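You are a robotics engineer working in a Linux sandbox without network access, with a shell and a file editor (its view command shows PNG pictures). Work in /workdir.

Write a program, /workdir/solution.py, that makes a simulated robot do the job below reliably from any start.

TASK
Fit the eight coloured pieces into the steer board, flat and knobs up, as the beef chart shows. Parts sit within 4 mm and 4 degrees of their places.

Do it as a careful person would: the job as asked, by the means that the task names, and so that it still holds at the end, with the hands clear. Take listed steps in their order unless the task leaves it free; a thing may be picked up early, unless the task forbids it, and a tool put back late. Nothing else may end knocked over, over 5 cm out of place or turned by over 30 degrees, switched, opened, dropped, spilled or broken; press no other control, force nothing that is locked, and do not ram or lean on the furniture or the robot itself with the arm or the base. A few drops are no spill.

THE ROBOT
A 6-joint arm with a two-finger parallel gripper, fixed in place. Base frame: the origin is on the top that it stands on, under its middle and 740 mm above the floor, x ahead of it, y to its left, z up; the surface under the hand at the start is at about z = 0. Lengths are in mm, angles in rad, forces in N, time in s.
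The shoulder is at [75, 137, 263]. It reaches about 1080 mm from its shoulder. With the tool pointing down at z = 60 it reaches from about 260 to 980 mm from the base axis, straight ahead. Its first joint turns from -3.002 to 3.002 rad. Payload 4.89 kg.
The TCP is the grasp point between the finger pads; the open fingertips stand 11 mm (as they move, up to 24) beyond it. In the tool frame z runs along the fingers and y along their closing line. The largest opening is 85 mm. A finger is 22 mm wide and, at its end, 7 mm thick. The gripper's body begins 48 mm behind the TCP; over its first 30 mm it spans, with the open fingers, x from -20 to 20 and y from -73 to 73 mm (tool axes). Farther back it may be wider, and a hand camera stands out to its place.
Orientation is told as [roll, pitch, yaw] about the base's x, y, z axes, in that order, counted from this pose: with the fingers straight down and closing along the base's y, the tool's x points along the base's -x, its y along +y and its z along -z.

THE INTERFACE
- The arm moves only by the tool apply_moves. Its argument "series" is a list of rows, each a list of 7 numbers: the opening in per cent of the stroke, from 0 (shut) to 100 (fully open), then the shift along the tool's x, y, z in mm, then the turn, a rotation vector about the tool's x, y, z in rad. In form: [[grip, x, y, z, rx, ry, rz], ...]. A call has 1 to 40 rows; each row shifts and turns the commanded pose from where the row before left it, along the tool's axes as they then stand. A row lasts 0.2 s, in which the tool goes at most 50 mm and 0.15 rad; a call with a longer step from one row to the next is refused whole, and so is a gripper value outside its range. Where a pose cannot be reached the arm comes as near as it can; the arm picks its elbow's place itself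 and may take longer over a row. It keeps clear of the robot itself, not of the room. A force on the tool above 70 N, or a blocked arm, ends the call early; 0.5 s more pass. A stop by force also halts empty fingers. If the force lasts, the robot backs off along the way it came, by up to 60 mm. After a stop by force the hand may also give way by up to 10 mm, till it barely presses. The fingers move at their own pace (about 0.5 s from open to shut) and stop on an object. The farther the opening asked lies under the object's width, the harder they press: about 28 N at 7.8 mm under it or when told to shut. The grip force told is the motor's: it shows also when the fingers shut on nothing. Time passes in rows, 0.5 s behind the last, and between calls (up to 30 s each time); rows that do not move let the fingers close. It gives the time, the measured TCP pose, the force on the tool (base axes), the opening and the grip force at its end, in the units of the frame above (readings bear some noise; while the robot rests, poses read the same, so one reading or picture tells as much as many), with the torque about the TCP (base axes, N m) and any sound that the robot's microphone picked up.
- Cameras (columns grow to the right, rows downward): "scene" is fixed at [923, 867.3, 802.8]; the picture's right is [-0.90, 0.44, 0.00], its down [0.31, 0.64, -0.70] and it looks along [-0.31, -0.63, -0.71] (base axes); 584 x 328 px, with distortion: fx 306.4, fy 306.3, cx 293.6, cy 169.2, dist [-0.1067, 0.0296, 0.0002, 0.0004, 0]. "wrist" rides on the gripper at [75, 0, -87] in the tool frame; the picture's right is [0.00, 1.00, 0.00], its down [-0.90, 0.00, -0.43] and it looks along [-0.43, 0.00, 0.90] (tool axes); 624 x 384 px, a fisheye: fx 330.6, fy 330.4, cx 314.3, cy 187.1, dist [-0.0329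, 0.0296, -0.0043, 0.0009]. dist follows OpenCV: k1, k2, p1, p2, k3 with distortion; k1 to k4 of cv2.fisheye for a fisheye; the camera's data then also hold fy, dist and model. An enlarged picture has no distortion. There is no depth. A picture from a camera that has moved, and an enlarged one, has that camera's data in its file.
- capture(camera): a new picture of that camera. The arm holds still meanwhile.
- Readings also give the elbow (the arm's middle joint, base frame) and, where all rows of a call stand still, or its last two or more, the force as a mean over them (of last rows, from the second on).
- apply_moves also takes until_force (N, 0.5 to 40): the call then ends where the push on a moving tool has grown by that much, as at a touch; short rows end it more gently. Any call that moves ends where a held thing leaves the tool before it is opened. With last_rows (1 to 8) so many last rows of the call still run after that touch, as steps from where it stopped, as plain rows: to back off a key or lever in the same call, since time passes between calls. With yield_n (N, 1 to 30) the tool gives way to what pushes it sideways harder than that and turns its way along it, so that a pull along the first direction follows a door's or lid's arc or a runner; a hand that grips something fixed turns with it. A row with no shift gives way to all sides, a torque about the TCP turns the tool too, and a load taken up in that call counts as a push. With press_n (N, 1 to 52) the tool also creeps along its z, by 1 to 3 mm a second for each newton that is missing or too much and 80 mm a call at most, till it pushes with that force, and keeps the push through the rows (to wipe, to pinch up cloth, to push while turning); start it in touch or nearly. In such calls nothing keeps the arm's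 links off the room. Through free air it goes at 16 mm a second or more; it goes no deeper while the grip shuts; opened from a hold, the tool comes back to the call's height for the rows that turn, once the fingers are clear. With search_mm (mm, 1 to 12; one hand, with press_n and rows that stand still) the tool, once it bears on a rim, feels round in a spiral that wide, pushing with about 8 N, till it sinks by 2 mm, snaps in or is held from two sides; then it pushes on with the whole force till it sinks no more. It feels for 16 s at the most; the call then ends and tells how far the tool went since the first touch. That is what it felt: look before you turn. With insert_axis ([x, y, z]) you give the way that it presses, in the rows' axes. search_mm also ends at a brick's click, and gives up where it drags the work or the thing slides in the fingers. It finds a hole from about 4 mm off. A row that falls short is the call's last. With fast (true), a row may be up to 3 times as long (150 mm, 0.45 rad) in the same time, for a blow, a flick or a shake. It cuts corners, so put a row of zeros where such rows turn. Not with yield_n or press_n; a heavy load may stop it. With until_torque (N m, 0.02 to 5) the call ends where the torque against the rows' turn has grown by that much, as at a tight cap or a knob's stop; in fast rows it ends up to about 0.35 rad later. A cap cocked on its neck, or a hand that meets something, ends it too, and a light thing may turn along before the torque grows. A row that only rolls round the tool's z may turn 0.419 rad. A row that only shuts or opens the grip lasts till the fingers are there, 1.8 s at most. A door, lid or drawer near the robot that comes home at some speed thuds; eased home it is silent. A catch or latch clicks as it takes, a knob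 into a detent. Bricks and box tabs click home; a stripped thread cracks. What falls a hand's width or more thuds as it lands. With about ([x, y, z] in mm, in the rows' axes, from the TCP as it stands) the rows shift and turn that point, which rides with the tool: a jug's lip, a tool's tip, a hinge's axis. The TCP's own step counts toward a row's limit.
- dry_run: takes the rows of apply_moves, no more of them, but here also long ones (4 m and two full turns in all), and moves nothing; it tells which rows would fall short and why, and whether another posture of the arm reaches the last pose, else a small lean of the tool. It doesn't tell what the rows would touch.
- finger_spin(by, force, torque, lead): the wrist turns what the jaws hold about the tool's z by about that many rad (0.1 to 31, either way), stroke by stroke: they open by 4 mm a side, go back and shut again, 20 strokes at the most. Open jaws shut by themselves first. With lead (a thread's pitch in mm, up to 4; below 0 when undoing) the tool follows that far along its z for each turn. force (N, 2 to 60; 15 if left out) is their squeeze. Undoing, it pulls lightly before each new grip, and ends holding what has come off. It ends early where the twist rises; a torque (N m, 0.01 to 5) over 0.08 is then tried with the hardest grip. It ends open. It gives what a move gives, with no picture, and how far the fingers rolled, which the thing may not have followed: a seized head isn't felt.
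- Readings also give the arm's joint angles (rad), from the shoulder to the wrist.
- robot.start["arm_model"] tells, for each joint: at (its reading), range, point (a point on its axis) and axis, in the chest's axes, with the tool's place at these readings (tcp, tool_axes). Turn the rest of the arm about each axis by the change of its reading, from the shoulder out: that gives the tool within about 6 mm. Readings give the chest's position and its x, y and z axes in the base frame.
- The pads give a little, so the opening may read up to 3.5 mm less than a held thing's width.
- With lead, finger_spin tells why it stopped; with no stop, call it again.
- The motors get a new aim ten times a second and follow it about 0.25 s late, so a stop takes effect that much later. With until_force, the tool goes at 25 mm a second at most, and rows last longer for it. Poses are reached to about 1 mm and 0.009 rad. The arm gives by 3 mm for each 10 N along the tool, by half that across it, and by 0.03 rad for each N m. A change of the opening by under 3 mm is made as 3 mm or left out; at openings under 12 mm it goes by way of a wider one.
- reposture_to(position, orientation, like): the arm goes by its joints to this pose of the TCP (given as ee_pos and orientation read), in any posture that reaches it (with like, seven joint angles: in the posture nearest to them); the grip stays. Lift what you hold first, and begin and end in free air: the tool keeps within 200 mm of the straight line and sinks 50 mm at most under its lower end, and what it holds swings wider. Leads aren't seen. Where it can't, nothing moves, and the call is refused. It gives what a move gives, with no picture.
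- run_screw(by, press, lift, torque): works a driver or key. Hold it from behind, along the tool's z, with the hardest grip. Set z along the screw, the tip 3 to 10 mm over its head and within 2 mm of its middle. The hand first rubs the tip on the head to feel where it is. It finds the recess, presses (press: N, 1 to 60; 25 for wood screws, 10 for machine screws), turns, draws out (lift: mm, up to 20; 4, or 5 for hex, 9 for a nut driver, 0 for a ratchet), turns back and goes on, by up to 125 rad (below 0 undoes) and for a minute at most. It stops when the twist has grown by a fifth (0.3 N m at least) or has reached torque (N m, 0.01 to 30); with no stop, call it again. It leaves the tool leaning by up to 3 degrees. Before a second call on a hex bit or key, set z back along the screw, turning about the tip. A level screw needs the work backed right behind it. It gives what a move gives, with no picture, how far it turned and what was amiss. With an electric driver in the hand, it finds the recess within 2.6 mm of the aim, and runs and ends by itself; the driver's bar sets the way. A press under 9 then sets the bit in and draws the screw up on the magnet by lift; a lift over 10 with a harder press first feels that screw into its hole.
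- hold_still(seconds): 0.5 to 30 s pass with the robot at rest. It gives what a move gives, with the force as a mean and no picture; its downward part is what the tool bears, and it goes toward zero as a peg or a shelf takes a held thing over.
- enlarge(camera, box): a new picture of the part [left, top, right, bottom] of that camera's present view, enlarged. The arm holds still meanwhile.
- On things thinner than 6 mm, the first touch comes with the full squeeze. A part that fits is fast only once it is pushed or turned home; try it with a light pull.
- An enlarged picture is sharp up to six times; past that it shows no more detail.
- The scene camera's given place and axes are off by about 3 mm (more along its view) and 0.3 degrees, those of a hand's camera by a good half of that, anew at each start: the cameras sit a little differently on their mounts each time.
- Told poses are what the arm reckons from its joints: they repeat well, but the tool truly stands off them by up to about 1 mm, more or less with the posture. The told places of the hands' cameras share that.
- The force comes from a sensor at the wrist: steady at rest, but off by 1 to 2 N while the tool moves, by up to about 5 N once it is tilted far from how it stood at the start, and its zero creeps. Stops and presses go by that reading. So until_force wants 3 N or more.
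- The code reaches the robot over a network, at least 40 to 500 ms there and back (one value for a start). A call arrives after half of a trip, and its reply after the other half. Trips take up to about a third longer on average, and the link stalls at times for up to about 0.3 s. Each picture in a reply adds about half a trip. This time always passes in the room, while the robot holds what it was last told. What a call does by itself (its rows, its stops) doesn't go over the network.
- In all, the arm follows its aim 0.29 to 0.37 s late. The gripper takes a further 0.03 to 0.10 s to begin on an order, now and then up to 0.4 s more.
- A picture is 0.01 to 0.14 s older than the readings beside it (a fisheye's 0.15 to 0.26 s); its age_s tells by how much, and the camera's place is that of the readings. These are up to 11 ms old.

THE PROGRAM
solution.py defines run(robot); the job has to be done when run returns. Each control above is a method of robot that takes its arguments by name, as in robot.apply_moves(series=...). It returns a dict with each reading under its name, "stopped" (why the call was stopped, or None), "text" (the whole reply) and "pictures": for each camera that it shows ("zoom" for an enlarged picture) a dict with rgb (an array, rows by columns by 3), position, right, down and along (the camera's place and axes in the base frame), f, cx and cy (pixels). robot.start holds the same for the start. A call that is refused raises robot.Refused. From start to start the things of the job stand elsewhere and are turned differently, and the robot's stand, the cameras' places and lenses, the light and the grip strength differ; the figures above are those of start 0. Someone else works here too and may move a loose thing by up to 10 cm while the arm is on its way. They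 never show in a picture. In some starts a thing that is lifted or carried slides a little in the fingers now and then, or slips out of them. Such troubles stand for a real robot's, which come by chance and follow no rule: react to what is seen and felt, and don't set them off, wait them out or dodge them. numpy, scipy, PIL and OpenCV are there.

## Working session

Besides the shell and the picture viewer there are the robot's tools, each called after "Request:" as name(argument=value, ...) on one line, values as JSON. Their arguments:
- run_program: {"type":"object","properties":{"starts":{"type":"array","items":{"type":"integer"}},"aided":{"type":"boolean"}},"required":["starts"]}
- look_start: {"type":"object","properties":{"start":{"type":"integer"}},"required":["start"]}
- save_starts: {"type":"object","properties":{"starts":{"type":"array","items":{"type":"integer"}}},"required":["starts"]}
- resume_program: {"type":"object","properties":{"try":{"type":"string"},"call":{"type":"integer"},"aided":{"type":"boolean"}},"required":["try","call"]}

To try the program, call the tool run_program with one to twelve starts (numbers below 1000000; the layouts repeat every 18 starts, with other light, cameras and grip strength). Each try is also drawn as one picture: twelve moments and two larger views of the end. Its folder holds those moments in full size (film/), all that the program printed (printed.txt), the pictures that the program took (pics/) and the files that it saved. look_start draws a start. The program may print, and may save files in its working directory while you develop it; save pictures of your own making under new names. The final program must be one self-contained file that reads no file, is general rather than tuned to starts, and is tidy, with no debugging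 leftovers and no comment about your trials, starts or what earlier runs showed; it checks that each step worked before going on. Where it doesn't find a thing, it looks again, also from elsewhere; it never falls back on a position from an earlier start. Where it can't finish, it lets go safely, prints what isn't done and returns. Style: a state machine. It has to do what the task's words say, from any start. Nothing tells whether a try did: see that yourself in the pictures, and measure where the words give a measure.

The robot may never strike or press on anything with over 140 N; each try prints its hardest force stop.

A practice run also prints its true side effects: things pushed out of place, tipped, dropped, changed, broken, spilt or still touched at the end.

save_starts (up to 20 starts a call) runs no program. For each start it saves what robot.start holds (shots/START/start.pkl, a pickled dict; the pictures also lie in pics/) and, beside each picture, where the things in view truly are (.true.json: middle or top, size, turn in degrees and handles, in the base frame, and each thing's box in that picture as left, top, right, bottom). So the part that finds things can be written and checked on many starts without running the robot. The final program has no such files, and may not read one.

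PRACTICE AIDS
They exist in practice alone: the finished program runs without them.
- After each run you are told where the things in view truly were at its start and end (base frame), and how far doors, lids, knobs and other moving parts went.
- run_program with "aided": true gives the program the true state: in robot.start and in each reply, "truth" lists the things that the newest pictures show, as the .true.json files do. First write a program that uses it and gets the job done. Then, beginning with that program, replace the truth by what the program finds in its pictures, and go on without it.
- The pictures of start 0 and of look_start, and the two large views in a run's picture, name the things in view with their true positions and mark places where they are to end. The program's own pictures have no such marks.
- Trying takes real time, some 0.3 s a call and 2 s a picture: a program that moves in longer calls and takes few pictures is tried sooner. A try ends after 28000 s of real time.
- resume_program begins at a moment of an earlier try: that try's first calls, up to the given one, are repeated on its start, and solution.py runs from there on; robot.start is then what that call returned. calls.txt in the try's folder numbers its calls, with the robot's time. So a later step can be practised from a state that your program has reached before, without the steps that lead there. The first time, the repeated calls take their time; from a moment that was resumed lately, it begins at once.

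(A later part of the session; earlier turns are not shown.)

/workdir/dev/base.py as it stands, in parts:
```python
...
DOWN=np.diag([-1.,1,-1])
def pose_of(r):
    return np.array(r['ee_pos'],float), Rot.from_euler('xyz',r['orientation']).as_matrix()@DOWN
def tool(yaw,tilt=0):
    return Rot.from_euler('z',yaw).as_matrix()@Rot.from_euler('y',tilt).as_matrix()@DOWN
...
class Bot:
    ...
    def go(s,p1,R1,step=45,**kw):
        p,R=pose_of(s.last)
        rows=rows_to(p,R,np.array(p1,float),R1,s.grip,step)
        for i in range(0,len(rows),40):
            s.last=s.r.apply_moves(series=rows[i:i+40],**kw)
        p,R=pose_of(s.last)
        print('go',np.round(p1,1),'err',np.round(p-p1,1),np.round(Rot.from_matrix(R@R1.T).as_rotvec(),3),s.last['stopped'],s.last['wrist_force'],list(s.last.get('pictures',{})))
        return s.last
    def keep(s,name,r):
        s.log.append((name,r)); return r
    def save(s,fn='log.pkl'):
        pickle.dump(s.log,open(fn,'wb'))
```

```bash
cd /workdir; ls -R runs/004_start0; cut -c1-420 runs/004_start0/printed.txt | grep -v "^joint\|^elbow\|^chest\|^torque\|^grip_f\|^width"; cat runs/004_start0/calls.txt | cut -c1-200
```

```text
runs/004_start0:
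calls.txt
film
film.png
log.pkl
pics
printed.txt
solution.py

runs/004_start0/film:
00_0s.png
01_0s.png
02_0s.png
03_9s.png
04_9s.png
05_9s.png
06_9s.png
07_9s.png
08_9s.png
09_11s.png
10_11s.png
11_11s.png

runs/004_start0/pics:
000_scene.json
000_scene.png
000_wrist.json
000_wrist.png
001_zoom.json
001_zoom.png
002_zoom.json
002_zoom.png
004_wrist.json
004_wrist.png
005_zoom.json
005_zoom.png
008_wrist.json
008_wrist.png
009_zoom.json
009_zoom.png
/workdir/runs/004_start0 ['.link', 'solution.py', 'printed.txt', 'pics']
{'steer': {'name': 'steer board', 'centre': [587.0, 188.0, 10.0], 'size': [390.0, 250.0, 20.0], 'yaw': 140.0, 'tilt': 0, 'foot_top_z': [0.0, 20.0]}, 'chuck': {'name': 'chuck piece', 'centre': [220.0, -129.0, 16.0], 'size': [74.0, 77.0, 32.0], 'yaw': 91.0, 'tilt': 0, 'foot_top_z': [0.0, 32.0]}, 'rib': {'name': 'rib piece', 'centre': [404.0, -107.0, 16.0], 'size': [50.0, 73.0, 32.0], 'yaw': 159.0, 'tilt': 0, 'foot_top_
2.55 times; it has an f, cx and cy of its own {'position': array([923. , 867.3, 802.8]), 'right': array([-0.8983,  0.4394,  0.    ]), 'down': array([ 0.3128,  0.6396, -0.7021]), 'along': array([-0.3085, -0.6307, -0.712 ]), 'f': 781.9, 'cx': 21.4, 'cy': 401.9, 'age_s': 0.114} (327, 584, 3)
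go [606.8 211.6 309.3] err [-0.4  0.2 -0.1] [-0.004 -0.001  0.003] None [-0.2, -0.5, -0.1] []
time: 3.1
ee_pos: [606.4, 211.8, 309.2]
orientation: [-0.004, 0.442, 0.874]
wrist_force: [-0.2, -0.5, -0.1]
taken
{'position': array([585.9, 188.1, 420.3]), 'right': array([-0.7654,  0.6437, -0.0016]), 'down': array([0.6437, 0.7654, 0.0046]), 'along': array([ 0.0042,  0.0026, -1.    ]), 'f': 545.8, 'cx': 310.3, 'cy': 311.1, 'age_s': 0.196} (624, 624, 3)
go [567.2 164.4 309.3] err [10.5 14.7 -0. ] [-0.002 -0.001 -0.86 ] None [-0.3, 0.2, 0.7] []
time: 8.7
ee_pos: [577.7, 179.1, 309.3]
orientation: [0.002, 0.44, -3.128]
wrist_force: [-0.3, 0.2, 0.7]
out of reach, approached as far as the arm can: row 18 (row 18: joint 6 at its end (1 is at the shoulder); short by 3.0 mm and 0.14 rad)
taken
{'position': array([608. , 180. , 420.3]), 'right': array([ 1.020e-02, -9.999e-01,  4.000e-04]), 'down': array([-0.9999, -0.0102,  0.0059]), 'along': array([-5.9e-03, -4.0e-04, -1.0e+00]), 'f': 545.8, 'cx': 310.3, 'cy': 311.1, 'age_s': 0.194} (624, 624, 3)
{'stopped': None, 'text': 'would fall short: row 1 (row 1: joint 6 at its end (1 is at the shoulder); short by 390.0 mm and 0.017 rad; no clear posture reaches the last pose from here)', 'would fall short': 'row 1 (row 1: joint 6 at its end (1 is at the shoulder); short by 390.0 mm and 0.017 rad; no clear posture reaches the last pose from here)', 'truth': [{'name': 'steer board', 'centre': [587.0, 188.0, 10.0], 'siz
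{'stopped': None, 'text': 'every row is in reach', 'every row is in reach': '', 'truth': [{'name': 'steer board', 'centre': [587.0, 188.0, 10.0], 'size': [390.0, 250.0, 20.0], 'yaw': 140.0, 'tilt': 0, 'foot_top_z': [0.0, 20.0]}, {'name': 'chuck piece', 'centre': [220.0, -129.0, 16.0], 'size': [74.0, 77.0, 32.0], 'yaw': 91.0, 'tilt': 0, 'foot_top_z': [0.0, 32.0]}, {'name': 'rib piece', 'centre': [404.0, -107.0, 16.0],
1 0.2 s enlarge
2 0.6 s enlarge
3 3.1 s apply_moves
4 3.5 s capture
5 4.0 s enlarge
6 8.7 s apply_moves
7 9.1 s capture
8 9.5 s enlarge
9 10.0 s dry_run
10 10.5 s dry_run
```

View /workdir/runs/004_start0/pics/005_zoom.png

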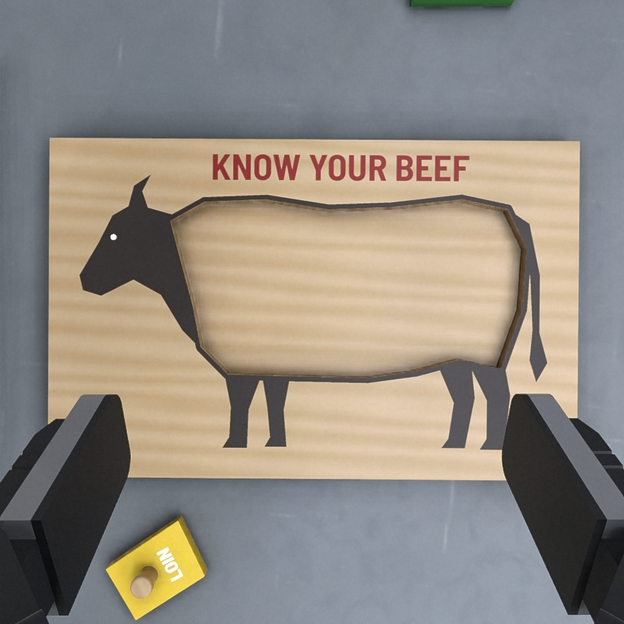

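View /workdir/runs/004_start0/pics/001_zoom.png

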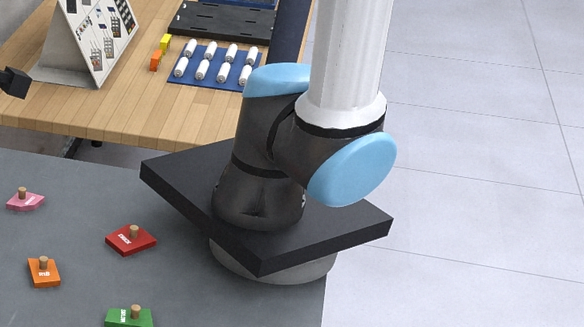

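View /workdir/runs/004_start0/film.png

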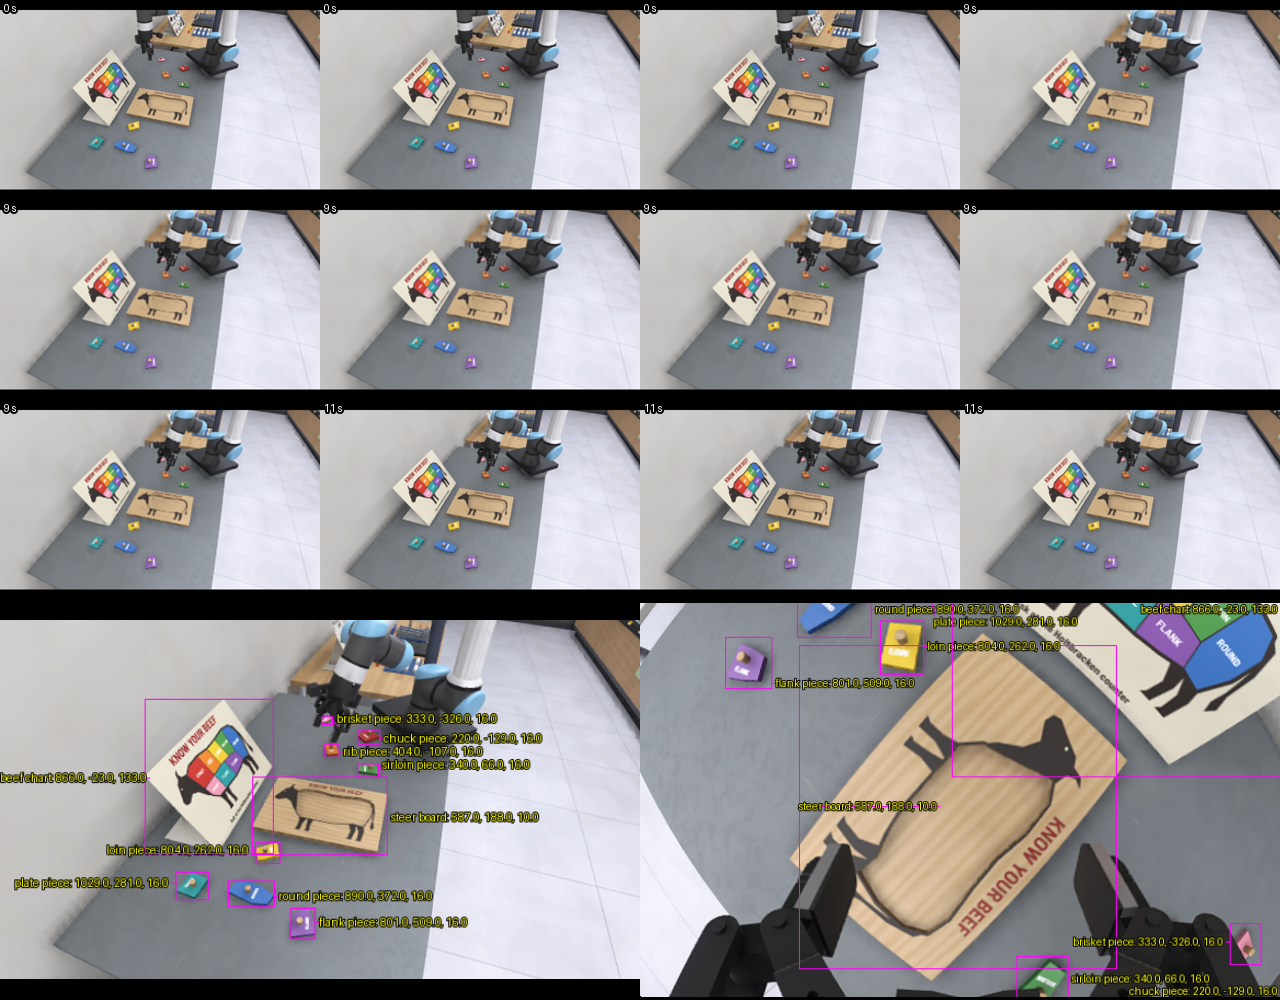

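```bash
cd /workdir; cat >> dev/base.py <<'EOF'
def Rz(a): return Rot.from_euler('z',a).as_matrix()
def ik(p,R):
    W=np.array(p,float)-242*R[:,2]
    rho=np.hypot(W[0]-60,W[1])
    if rho<135: return None
    q1=np.arctan2(W[1],W[0]-60)-np.arcsin(134/rho)
    phi,a,b=Rot.from_matrix(Rz(-q1)@R@DOWN).as_euler('YXZ')
    x=np.sqrt(rho**2-134**2)-100*np.cos(phi); z=W[2]-263+100*np.sin(phi)
    c=(x*x+z*z-425**2-392**2)/(2*425*392)
    if abs(c)>1: return None
    q4=np.arccos(c); q2=np.arctan2(x,z)-np.arctan2(392*np.sin(q4),425+392*c)
    return np.array([q1,q2,0,q4,q2+q4-phi,np.pi/2-a,-b])
EOF
cat > dev/t.py <<'EOF'
exec(open('dev/base.py').read())
import json
for s in range(18):
    d=pickle.load(open(f'shots/{s}/start.pkl','rb'))
    p,R=pose_of(d)
    m=d['arm_model']
    w=d['pictures']['wrist']; sc=d['pictures']['scene']
    print(s,np.round(ik(p,R)-d['joint angles'],3), m['point'][0], np.round(R.T@(w['position']-p),1), np.round(R.T@w['along'],3), w['f'],w['model'],sc['f'],sc['model'],np.round(sc['dist'],2))
    if s in(1,4,7,13):
        print([ (x['centre'],x['yaw']) for x in json.load(open(f'shots/{s}/pics/000_wrist.true.json'))['things'] if 'chart' in x['name']])
L=pickle.load(open('runs/004_start0/log.pkl','rb'))
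z=L[0][1]['pictures']['zoom']
def bp(z,u,v,h):
    d=z['along']+z['right']*(u-z['cx'])/z['f']+z['down']*(v-z['cy'])/z['f']
    return z['position']+d*(h-z['position'][2])/d[2]
for u,v in [(260,258),(393,217),(140,162)]: print(np.round(bp(z,u,v,100)),np.round(bp(z,u,v,90)))
for u,v in [(260,276),(390,234),(141,178)]: print(np.round(bp(z,u,v,70)),np.round(bp(z,u,v,60)))
print(np.round(bp(z,285,285,0)),np.round(bp(z,210,250,0)))
EOF
python3 dev/t.py
cat > dev/e2.py <<'EOF'
def run(robot):
    b=Bot(robot)
    T={t['name'].split()[0]:t for t in robot.start['truth']}
    def travel(p1,R1):
        p,R=pose_of(b.last)
        b.go([p[0],p[1],340],R)
        q=ik([p1[0],p1[1],340],R1)
        b.last=robot.reposture_to(position=[float(p1[0]),float(p1[1]),340],orientation=[float(x) for x in Rot.from_matrix(R1@DOWN).as_euler('xyz')],like=[float(x) for x in q])
        b.go(p1,R1)
    def shot(name,c,h,yaw,tilt,half):
        R=tool(yaw,tilt)
        al=R@np.array([-0.43,0,0.903])
        cam=np.array(c,float)-al*h
        p=cam-R@np.array([75,0,-87.])
        travel(p,R)
        robot.hold_still(seconds=0.5)
        b.keep(name,robot.enlarge(camera='wrist',box=[314-half,187-half,314+half,187+half]))
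    names=['chuck','rib','brisket','round','plate','flank'] if T['steer']['centre'][0]<480 else ['loin','sirloin']
    for n in names:
        c=np.array(T[n]['centre']); c[2]=12
        az=np.arctan2(c[1],c[0]-60)
        shot(n,c,200,az-0.3,0.44,115 if n=='round' else 95)
        if n in('rib','loin','plate'):
            shot(n+'_side',c,200,az-0.3,-0.35,80)
    if 'loin' in names:
        c=np.array(T['steer']['centre']); y=np.radians(T['steer']['yaw'])
        ex=np.array([np.cos(y),np.sin(y),0]); ey=np.array([-np.sin(y),np.cos(y),0])
        c[2]=20
        shot('board',c,420,y+np.pi/2,0.44,150)
        for dx in(-120,0,120):
          for dy in (-50,60):
            shot('board',c+ex*dx+ey*dy,260,y+np.pi/2,0.44,110)
        b.keep('chart',robot.enlarge(camera='scene',box=[170,70,300,170]))
    b.save()
EOF
cat dev/base.py dev/e2.py > solution.py
```

```text
0 [ 0.    -0.     0.     0.001  0.    -0.     0.   ] [60.0, 0.0, 0.0] [ 75.6   0.2 -87.5] [-0.43  -0.001  0.903] 330.6 fisheye 306.4 radial [-0.11  0.03  0.    0.    0.  ]
1 [-0.     0.001  0.    -0.    -0.001 -0.    -0.   ] [60.0, 0.0, 0.0] [ 75.4   0.8 -87.1] [-0.431 -0.001  0.903] 330.6 fisheye 306.1 radial [-0.11  0.03  0.    0.    0.  ]
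[]
2 [ 0.     0.     0.    -0.001 -0.    -0.     0.   ] [60.0, 0.0, 0.0] [ 74.4  -0.  -87.5] [-0.43   0.001  0.903] 330.6 fisheye 323.2 radial [-0.11  0.03  0.    0.    0.  ]
3 [-0.001  0.001  0.     0.001  0.001 -0.     0.001] [60.0, 0.0, 0.0] [ 75.7   0.6 -87.5] [-0.431  0.     0.903] 330.6 fisheye 387.2 radial [-0.11  0.03  0.    0.    0.  ]
4 [ 0.    -0.     0.    -0.001 -0.002 -0.001 -0.002] [60.0, 0.0, 0.0] [ 75.5   0.1 -87.3] [-0.43  -0.002  0.903] 330.6 fisheye 340.7 radial [-0.11  0.03  0.    0.    0.  ]
[]
5 [-0.     0.001  0.     0.001 -0.    -0.001 -0.001] [60.0, 0.0, 0.0] [ 74.7   0.6 -87.3] [-0.429 -0.001  0.903] 330.6 fisheye 411.1 radial [-0.11  0.03  0.    0.    0.  ]
6 [ 0.    -0.     0.     0.001 -0.001 -0.     0.   ] [60.0, 0.0, 0.0] [ 75.8   0.7 -87.6] [-0.432  0.     0.902] 330.6 fisheye 315.5 radial [-0.11  0.03  0.    0.    0.  ]
7 [ 0.     0.     0.     0.001 -0.     0.     0.   ] [60.0, 0.0, 0.0] [ 75.6   0.4 -87.4] [-0.429  0.002  0.903] 330.6 fisheye 315.6 radial [-0.11  0.03  0.    0.    0.  ]
[]
8 [ 0.  0.  0. -0.  0. -0.  0.] [60.0, 0.0, 0.0] [ 75.7  -0.5 -87.5] [-0.43   0.001  0.903] 330.6 fisheye 411.1 radial [-0.11  0.03  0.    0.    0.  ]
9 [-0.001 -0.     0.     0.001  0.002 -0.     0.   ] [60.0, 0.0, 0.0] [ 74.5  -0.1 -87.6] [-0.43  -0.002  0.903] 330.6 fisheye 361.2 radial [-0.11  0.03  0.    0.    0.  ]
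10 [ 0.     0.     0.    -0.    -0.001 -0.     0.   ] [60.0, 0.0, 0.0] [ 75.9  -0.1 -87.4] [-0.431 -0.001  0.903] 330.6 fisheye 411.1 radial [-0.11  0.03  0.    0.    0.  ]
11 [ 0.001 -0.     0.     0.001  0.001  0.001 -0.001] [60.0, 0.0, 0.0] [ 74.6   0.2 -87.4] [-0.431 -0.001  0.903] 330.6 fisheye 305.3 radial [-0.11  0.03  0.    0.    0.  ]
12 [-0.001  0.001  0.    -0.001 -0.001 -0.    -0.001] [60.0, 0.0, 0.0] [ 75.2   0.3 -87.1] [-0.431 -0.002  0.902] 330.6 fisheye 310.2 radial [-0.11  0.03  0.    0.    0.  ]
13 [ 0.    -0.001  0.     0.001 -0.    -0.     0.   ] [60.0, 0.0, 0.0] [ 76.1  -0.  -87.3] [-0.429 -0.001  0.903] 330.6 fisheye 401.5 radial [-0.11  0.03  0.    0.    0.  ]
[]
14 [-0.001 -0.     0.    -0.    -0.    -0.001  0.001] [60.0, 0.0, 0.0] [ 75.1  -0.8 -87.4] [-0.43  -0.001  0.903] 330.6 fisheye 272.1 radial [-0.11  0.03  0.    0.    0.  ]
15 [ 0. -0.  0.  0. -0. -0.  0.] [60.0, 0.0, 0.0] [ 75.7   0.1 -87.3] [-0.431  0.002  0.902] 330.6 fisheye 310.2 radial [-0.11  0.03  0.    0.    0.  ]
16 [-0.     0.     0.     0.001  0.001 -0.     0.002] [60.0, 0.0, 0.0] [ 75.6   0.6 -87.4] [-0.431 -0.     0.902] 330.6 fisheye 392.6 radial [-0.11  0.03  0.    0.    0.  ]
17 [-0.     0.001  0.     0.001 -0.     0.001  0.002] [60.0, 0.0, 0.0] [ 75.4  -1.2 -87.4] [-0.431  0.     0.902] 330.6 fisheye 341.4 radial [-0.11  0.03  0.    0.    0.  ]
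[151. 126. 100.] [140. 116.  90.]
[-119.  130.  100.] [-134.  119.   90.]
[ 158. -209.  100.] [ 147. -224.   90.]
[149. 134.  70.] [138. 124.  60.]
[-120.  135.   70.] [-135.  125.   60.]
[ 155. -204.   70.] [ 145. -218.   60.]
[ 53. 103.   0.] [106. -38.   0.]
```

Request:
run_program(starts=[16,17], aided=true)

```text
start 16: the program ran to its end; ended at 64 s after 51 calls; force stops 0; side effects: none; picture: runs/005_start16/film.png
truly, at the start (base frame, mm): steer board middle [507.0, 151.0, 10.0], turned -138.0 degrees; chuck piece middle [264.0, -20.0, 16.0], turned 108.0 degrees; rib piece middle [603.0, -32.0, 16.0], turned 90.0 degrees; loin piece middle [764.0, 133.0, 16.0], turned -20.0 degrees; sirloin piece middle [424.0, -128.0, 16.0], turned 62.0 degrees; round piece middle [943.0, 250.0, 16.0], turned 44.0 degrees; flank piece middle [801.0, 441.0, 16.0], turned 55.0 degrees; plate piece middle [815.0, 248.0, 16.0], turned -129.0 degrees; brisket piece middle [247.0, -264.0, 16.0], turned -129.0 degrees; beef chart middle [803.0, -103.0, 133.0], turned -128.0 degrees
truly, at the end (base frame, mm): steer board middle [507.0, 151.0, 10.0], turned -138.0 degrees; chuck piece middle [264.0, -20.0, 16.0], turned 108.0 degrees; rib piece middle [603.0, -32.0, 16.0], turned 90.0 degrees; loin piece middle [764.0, 133.0, 16.0], turned -20.0 degrees; sirloin piece middle [424.0, -128.0, 16.0], turned 62.0 degrees; round piece middle [943.0, 250.0, 16.0], turned 44.0 degrees; flank piece middle [801.0, 441.0, 16.0], turned 55.0 degrees; plate piece middle [815.0, 248.0, 16.0], turned -129.0 degrees; brisket piece middle [247.0, -264.0, 16.0], turned -129.0 degrees; beef chart middle [803.0, -103.0, 133.0], turned -128.0 degrees
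go [456.8  60.  340. ] err [-0.5  0.2  0.5] [-0.    -0.002  0.   ] None [-0.8, -0.5, -0.3] []
go [793.7 129.6 101.4] err [ 0.5 -0.4 -0.1] [-0.004  0.    -0.   ] None [-1.6, -1.6, 0.6] []
go [794.2 129.2 340. ] err [ 0.  -0.1  0.2] [ 0.    -0.006 -0.   ] None [-1.4, -1.1, 0.6] []
go [721.8 137.8  96.2] err [-0.1  0.6  0. ] [-0.002  0.001 -0.   ] None [1.1, 0.4, 0.6] []
go [721.7 138.4 340. ] err [ 0.1 -1.2  0.1] [0. 0. 0.] None [1.1, 0.2, 0.6] []
go [ 448.  -145.8  101.4] err [-0.6 -0.3 -0.1] [-0.003  0.003  0.001] None [-2.3, -0.7, 0.0] []
go [ 447.4 -146.1  340. ] err [-0.3 -0.1  0.3] [-0.002 -0.005 -0.001] None [-1.6, -0.5, 0.1] []
go [526.4 129.5 329.4] err [-0.2 -0.5  0.2] [ 0.01   0.001 -0.001] None [-1.3, -0.4, 0.7] []
go [526.2 129.  340. ] err [0.1 0.  0. ] [-0.002 -0.002  0.   ] None [-2.2, 0.3, -0.8] []
go [582.6 246.4 169.4] err [ 0.2  0.2 -0.2] [ 0.001  0.001 -0.   ] None [-2.3, 0.0, -0.2] []
go [582.8 246.6 340. ] err [-0.9 -0.2  0.7] [-0.001 -0.003 -0.001] None [-1.9, 0.5, -0.9] []
go [656.2 164.7 169.4] err [-1.2  0.1 -0.8] [ 0.001  0.001 -0.   ] None [-1.3, 0.4, 0.1] []
go [655.  164.8 340. ] err [0.2 1.  0.8] [-0.003 -0.005 -0.001] None [-2.4, -0.3, -0.5] []
go [493.4 166.1 169.4] err [-0.5  0.5  0.3] [ 0.001  0.001 -0.   ] None [-3.5, 0.0, 0.0] []
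go [492.9 166.6 340. ] err [0.6 0.1 0.4] [0. 0. 0.] None [-2.3, 0.1, 0.5] []
go [567.   84.4 169.4] err [-0.2 -0.3 -0.7] [-0.002  0.003  0.003] None [-2.2, 0.4, -0.2] []
go [566.8  84.1 340. ] err [-1.6 -0.3  0.7] [-0.003 -0.006 -0.001] None [-2.6, -0.6, -0.4] []
go [404.2  85.8 169.4] err [-0.8  0.7  0. ] [ 0.001  0.003 -0.001] None [-2.0, 0.8, 0.6] []
go [403.4  86.5 340. ] err [ 0.  -0.5 -0.6] [-0.004 -0.006  0.   ] None [-1.8, -0.3, -0.6] []
go [477.8   4.1 169.4] err [-0.2 -0.2  0.3] [-0.001  0.001  0.001] None [-2.2, 0.1, 0.4] []

start 17: the program ran to its end; ended at 61 s after 40 calls; force stops 0; side effects: none; picture: runs/005_start17/film.png
truly, at the start (base frame, mm): steer board middle [456.0, 34.0, 10.0], turned -46.0 degrees; chuck piece middle [636.0, -357.0, 16.0], turned -165.0 degrees; rib piece middle [686.0, -178.0, 16.0], turned -96.0 degrees; loin piece middle [188.0, 182.0, 16.0], turned 65.0 degrees; sirloin piece middle [836.0, 77.0, 16.0], turned 75.0 degrees; round piece middle [329.0, 463.0, 16.0], turned 57.0 degrees; flank piece middle [83.0, 376.0, 16.0], turned 159.0 degrees; plate piece middle [314.0, 297.0, 16.0], turned 156.0 degrees; brisket piece middle [473.0, -305.0, 16.0], turned 17.0 degrees
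truly, at the end (base frame, mm): steer board middle [456.0, 34.0, 10.0], turned -46.0 degrees; chuck piece middle [636.0, -357.0, 16.0], turned -165.0 degrees; rib piece middle [686.0, -178.0, 16.0], turned -96.0 degrees; loin piece middle [188.0, 182.0, 16.0], turned 65.0 degrees; sirloin piece middle [836.0, 77.0, 16.0], turned 75.0 degrees; round piece middle [329.0, 463.0, 16.0], turned 57.0 degrees; flank piece middle [83.0, 376.0, 16.0], turned 159.0 degrees; plate piece middle [314.0, 297.0, 16.0], turned 156.0 degrees; brisket piece middle [473.0, -305.0, 16.0], turned 17.0 degrees
go [ 450.8 -214.9  340. ] err [ 0.1 -0.3 -0.1] [0. 0. 0.] None [-0.1, 0.6, 0.5] []
go [ 655.6 -379.6  101.4] err [ 0.2  0.2 -0.1] [-0.001  0.001  0.001] None [-0.4, -0.5, 1.2] []
go [ 655.8 -379.4  340. ] err [-1.3 -0.2  0.7] [-0.003 -0.003 -0.   ] None [-0.3, -0.5, 0.2] []
go [ 711.1 -194.3  101.4] err [ 0.1 -0.4 -0.7] [ 0.002 -0.001  0.002] None [0.2, -0.5, 0.5] []
go [ 711.2 -194.7  340. ] err [-0.3  0.8 -0.1] [ 0.002 -0.001  0.001] None [0.1, -0.6, 0.3] []
go [ 650.4 -154.9   96.2] err [-0.6  1.3 -0.2] [ 0.001  0.001 -0.002] None [-0.3, 1.2, 0.1] []
go [ 649.8 -153.6  340. ] err [ 0.2 -0.7  0.6] [0. 0. 0.] None [-0.4, 1.3, -1.0] []
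go [ 490.7 -329.1  101.4] err [-1.1  1.4 -0.1] [ 0.001  0.003 -0.   ] None [-0.5, -0.2, 1.2] []
go [ 489.6 -327.7  340. ] err [ 0.1 -0.3  0.6] [-0.002 -0.002  0.001] None [-0.8, -0.6, 0.9] []
go [351.  483.3 101.4] err [-1.7 -0.1 -0.1] [-0.001  0.002 -0.001] None [1.2, 0.0, 0.3] []
go [349.3 483.2 340. ] err [-0.1 -0.2  0.3] [ 0.002 -0.001 -0.001] None [1.4, 0.3, 0.0] []
go [339.3 313.  101.4] err [-0.3  0.1 -0.1] [-0.002  0.003  0.003] None [1.8, 0.3, 0.8] []
go [339.  313.1 340. ] err [-1.6 -0.6  0.7] [ 0.003 -0.004 -0.001] None [1.5, 0.1, 0.3] []
go [278.1 274.3  96.2] err [-0.3 -1.  17.5] [-0.001  0.001 -0.001] None [-1.1, 0.8, 0.2] []
go [277.8 273.3 340. ] err [ 0.   0.2 -0.1] [0. 0. 0.] None [-1.4, 0.8, 0.2] []
go [ 93.6 404.  101.4] err [-1.7 -0.9 -0.1] [-0.004  0.004  0.   ] None [1.0, 0.3, 0.3] []
```

```bash
cd /workdir; cat > dev/t.py <<'EOF'
exec(open('dev/base.py').read())
L=pickle.load(open('runs/005_start17/log.pkl','rb'))+pickle.load(open('runs/005_start16/log.pkl','rb'))
ims=[cv2.resize(r['pictures']['zoom']['rgb'][:,:,::-1],(400,400),interpolation=cv2.INTER_AREA) for n,r in L if n not in('board','chart')]
ims+= [cv2.resize(r['pictures']['zoom']['rgb'][:,:,::-1],(400,400),interpolation=cv2.INTER_AREA) for n,r in L if n=='board'][1:2]
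cv2.imwrite('pics/m.png',np.vstack([np.hstack(ims[i*4:i*4+4]) for i in range(3)]))
cv2.imwrite('pics/chart.png',cv2.resize(L[-1][1]['pictures']['zoom']['rgb'][:,:,::-1],None,fx=1.5,fy=1.5))
EOF
python3 dev/t.py
```

```text
(no output)
```

View /workdir/pics/m.png

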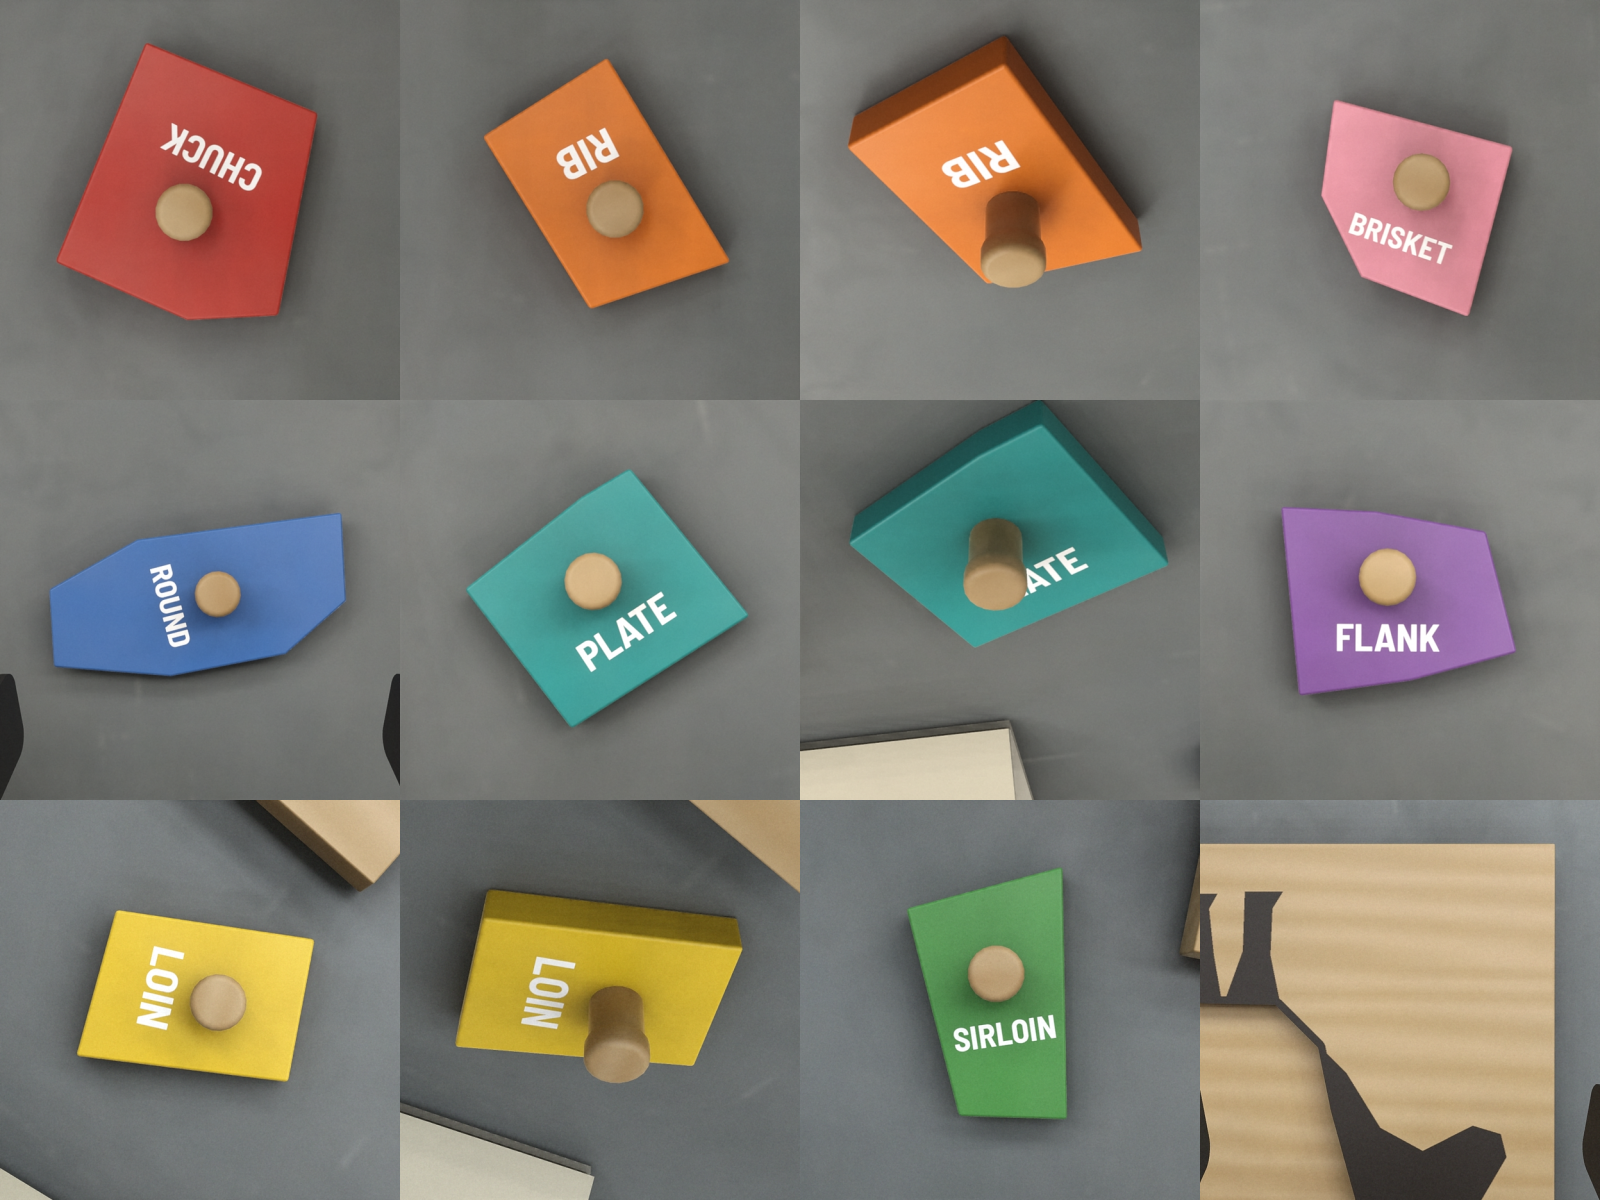

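View /workdir/pics/chart.png

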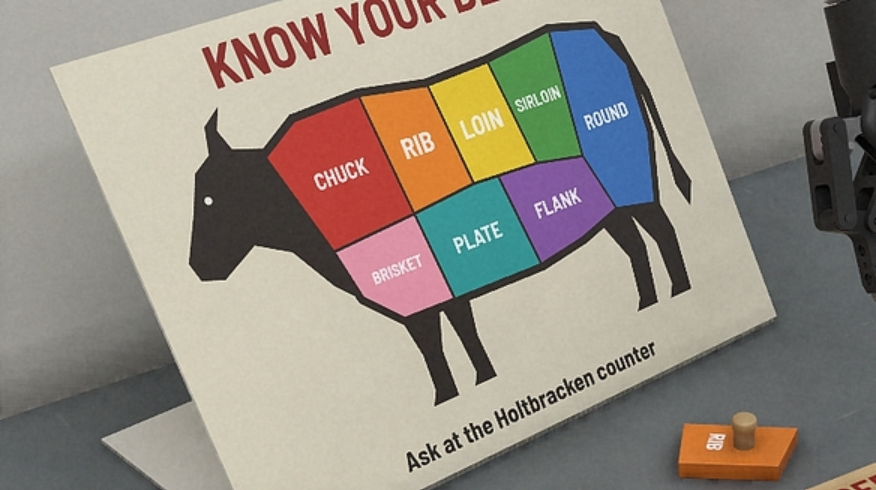

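```bash
cd /workdir; cat > dev/meas.py <<'EOF'
exec(open('dev/base.py').read())
from scipy import ndimage as ndi
from scipy.optimize import least_squares
L=pickle.load(open('runs/005_start17/log.pkl','rb'))+pickle.load(open('runs/005_start16/log.pkl','rb'))
def bp(z,uv,h):
    uv=np.atleast_2d(uv).astype(float)
    d=z['along']+z['right']*((uv[:,:1]-z['cx'])/z['f'])+z['down']*((uv[:,1:]-z['cy'])/z['f'])
    return z['position']+d*((h-z['position'][2])/d[:,2:])
def pj(z,P):
    d=np.atleast_2d(P)-z['position']
    return np.stack([z['cx']+z['f']*(d@z['right'])/(d@z['along']),z['cy']+z['f']*(d@z['down'])/(d@z['along'])],-1)
def ortho(z,c,yaw,h,w,hh,s):
    xs=(np.arange(int(w*s))+.5)/s-w/2; ys=-((np.arange(int(hh*s))+.5)/s-hh/2)
    X,Y=np.meshgrid(xs,ys); cs,sn=np.cos(yaw),np.sin(yaw)
    P=np.stack([c[0]+cs*X-sn*Y,c[1]+sn*X+cs*Y,np.full_like(X,h)],-1).reshape(-1,3)
    uv=pj(z,P).reshape(*X.shape,2).astype(np.float32)
    return cv2.remap(z['rgb'],uv[...,0],uv[...,1],cv2.INTER_LINEAR)
def refine(z,V,rng=5):
    im=z['rgb'].astype(float); n=len(V); lines=[]
    for i in range(n):
        a,b=V[i],V[(i+1)%n]; t=(b-a)/np.linalg.norm(b-a); nn=np.array([t[1],-t[0]])
        ss=np.linspace(.12,.88,40); o=np.arange(-rng,rng+.01,.25)
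        P=a+ss[:,None,None]*(b-a)+o[None,:,None]*nn
        pr=np.stack([ndi.map_coordinates(im[...,k],[P[...,1],P[...,0]],order=1) for k in range(3)],-1)
        g=np.linalg.norm(ndi.gaussian_filter1d(pr,3,axis=1,order=1),axis=-1)
        e=P[np.arange(40),g.argmax(1)]
        vx,vy,x0,y0=cv2.fitLine(e.astype(np.float32),cv2.DIST_HUBER,.3,.01,.01).ravel()
        lines.append((np.array([vy,-vx]),vy*x0-vx*y0))
    return np.array([np.linalg.solve([lines[i-1][0],lines[i][0]],[lines[i-1][1],lines[i][1]]) for i in range(n)])
EOF
cat > dev/t.py <<'EOF'
exec(open('dev/meas.py').read())
D=dict(L[:11])
V0={'chuck':[(147,43),(317,114),(277,315),(187,320),(57,261)],
'rib':[(207,59),(329,262),(191,308),(84,137)],
'brisket':[(135,100),(312,147),(268,316),(161,276),(121,195)],
'round':[(341,113),(345,200),(285,254),(171,276),(55,266),(50,190),(138,140)],
'plate':[(230,70),(348,215),(171,327),(66,189),(184,96)],
'flank':[(83,108),(178,112),(285,132),(315,251),(212,280),(99,294)],
'loin':[(117,110),(314,140),(288,281),(77,254)],
'sirloin':[(262,68),(267,318),(159,315),(108,109)]}
K0={'chuck':(184,212),'rib':(215,209),'brisket':(221,182),'round':(217,194),'plate':(193,181),'flank':(187,177),'loin':(218,202),'sirloin':(196,173)}
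out={}
for n,V in V0.items():
    r=D[n]; z=r['pictures']['zoom']; T={t['name'].split()[0]:t for t in r['truth']}[n]
    V=np.array(V,float)*624/400
    V=refine(z,refine(z,V),3)
    W=bp(z,V,12)[:,:2]; y=np.radians(T['yaw']); Rm=np.array([[np.cos(y),np.sin(y)],[-np.sin(y),np.cos(y)]])
    Q=(W-T['centre'][:2])@Rm.T; c=(Q.min(0)+Q.max(0))/2
    k=np.array(K0[n],float)*624/400
    a=np.linspace(0,2*np.pi,25)[:-1]; rr=28*624/400*(95/115 if n=='round' else 1)
    C=refine(z,k+rr*np.c_[np.cos(a),np.sin(a)],5); C=bp(z,C,29)[:,:2]
    f=least_squares(lambda p:np.linalg.norm(C-p[:2],axis=1)-p[2],[*C.mean(0),7],loss='soft_l1',f_scale=.1).x
    kn=(f[:2]-T['centre'][:2])@Rm.T-c
    print(n,'size',np.round(np.ptp(Q,axis=0),1),T['size'],'off',np.round(c,1),'knob',np.round(kn,1),round(f[2],2)); print('   ',np.round(Q-c,1).tolist())
    out[n]=(Q-c,kn)
pickle.dump(out,open('dev/polys.pkl','wb'))
# side views: heights
for n,top,bot,kb,kt in [('loin',[(88,90),(335,117)],[(83,122),(342,149)],(217,186),(217,283)),('rib',[(205,35),(54,113)],[(204,65),(49,146)],(213,191),(213,288))]:
    z=D[n+'_side']['pictures']['zoom']
    for t,b in zip(top,bot):
        t=np.array(t)*1.56;b=np.array(b)*1.56
        P0=bp(z,t,0)[0]; hs=np.arange(5,20,.1)
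        print(n,'thick',hs[np.argmin([np.linalg.norm(bp(z,b,h)[0,:2]-P0[:2]) for h in hs])])
B=[r for n,r in L if n=='board']; T={t['name'].split()[0]:t for t in B[0]['truth']}['steer']
ims=[ortho(r['pictures']['zoom'],T['centre'],np.radians(T['yaw']),20,410,270,4) for r in B]
st=np.stack(ims[1:]).astype(float); w=(st.sum(-1)>0)
best=np.zeros_like(ims[0])
X,Y=np.meshgrid((np.arange(1640)+.5)/4-205,-((np.arange(1080)+.5)/4-135))
dist=np.stack([np.maximum(abs(X-dx),abs(Y-dy)) for dx in(-120,0,120) for dy in(-50,60)])
k=dist.argmin(0); best=np.take_along_axis(st,k[None,...,None],0)[0].astype(np.uint8)
cv2.imwrite('pics/board.png',best[:,:,::-1])
EOF
python3 dev/t.py
```

```text
chuck size [73.4 76.5] [74.0, 77.0, 32.0] off [ 0.2 -0.9] knob [3.  6.5] 8.06
    [[36.7, -34.5], [-20.3, -38.3], [-36.7, 22.9], [-12.2, 36.4], [32.1, 38.3]]
rib size [50.3 72.6] [50.0, 73.0, 32.0] off [-0.4 -1. ] knob [-0.7  5.4] 8.08
    [[-19.7, -36.3], [-25.1, 36.3], [19.8, 29.8], [25.1, -32.1]]
brisket size [61.2 53.7] [61.0, 54.0, 32.0] off [-0.4  1. ] knob [2.8 6.8] 8.09
    [[-30.6, 22.3], [26.1, 26.9], [30.6, -26.9], [-4.5, -26.3], [-24.5, -6.7]]
round size [ 56.4 120.7] [57.0, 122.0, 32.0] off [-2.1  0.6] knob [-0.4  6.7] 8.04
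    [[-19.0, 60.3], [13.6, 53.8], [28.2, 26.9], [25.5, -18.0], [11.1, -60.3], [-17.7, -54.9], [-28.2, -17.1]]
plate size [68.5 58.8] [69.0, 59.0, 32.0] off [1.1 1.2] knob [-0.   5.4] 8.06
    [[28.6, 28.6], [34.2, -29.4], [-30.5, -28.3], [-34.2, 25.6], [11.0, 29.4]]
flank size [72.2 57.8] [73.0, 58.0, 32.0] off [0.3 1.9] knob [-3.   7.3] 8.04
    [[-36.1, 28.9], [-5.7, 27.5], [26.5, 21.8], [36.1, -14.5], [4.9, -23.8], [-30.2, -28.9]]
loin size [51.7 65.1] [52.0, 66.0, 32.0] off [-0.1 -0.8] knob [-0.3  5.6] 8.01
    [[-20.6, -31.0], [-25.9, 30.3], [18.6, 32.6], [25.9, -32.6]]
sirloin size [48.8 76.8] [50.0, 78.0, 32.0] off [-0.3 -0.1] knob [0.  8.5] 7.98
    [[24.4, 38.4], [15.0, -38.4], [-17.9, -32.5], [-24.4, 32.9]]
loin thick 11.999999999999975
loin thick 11.999999999999975
rib thick 11.499999999999977
rib thick 12.199999999999974
```

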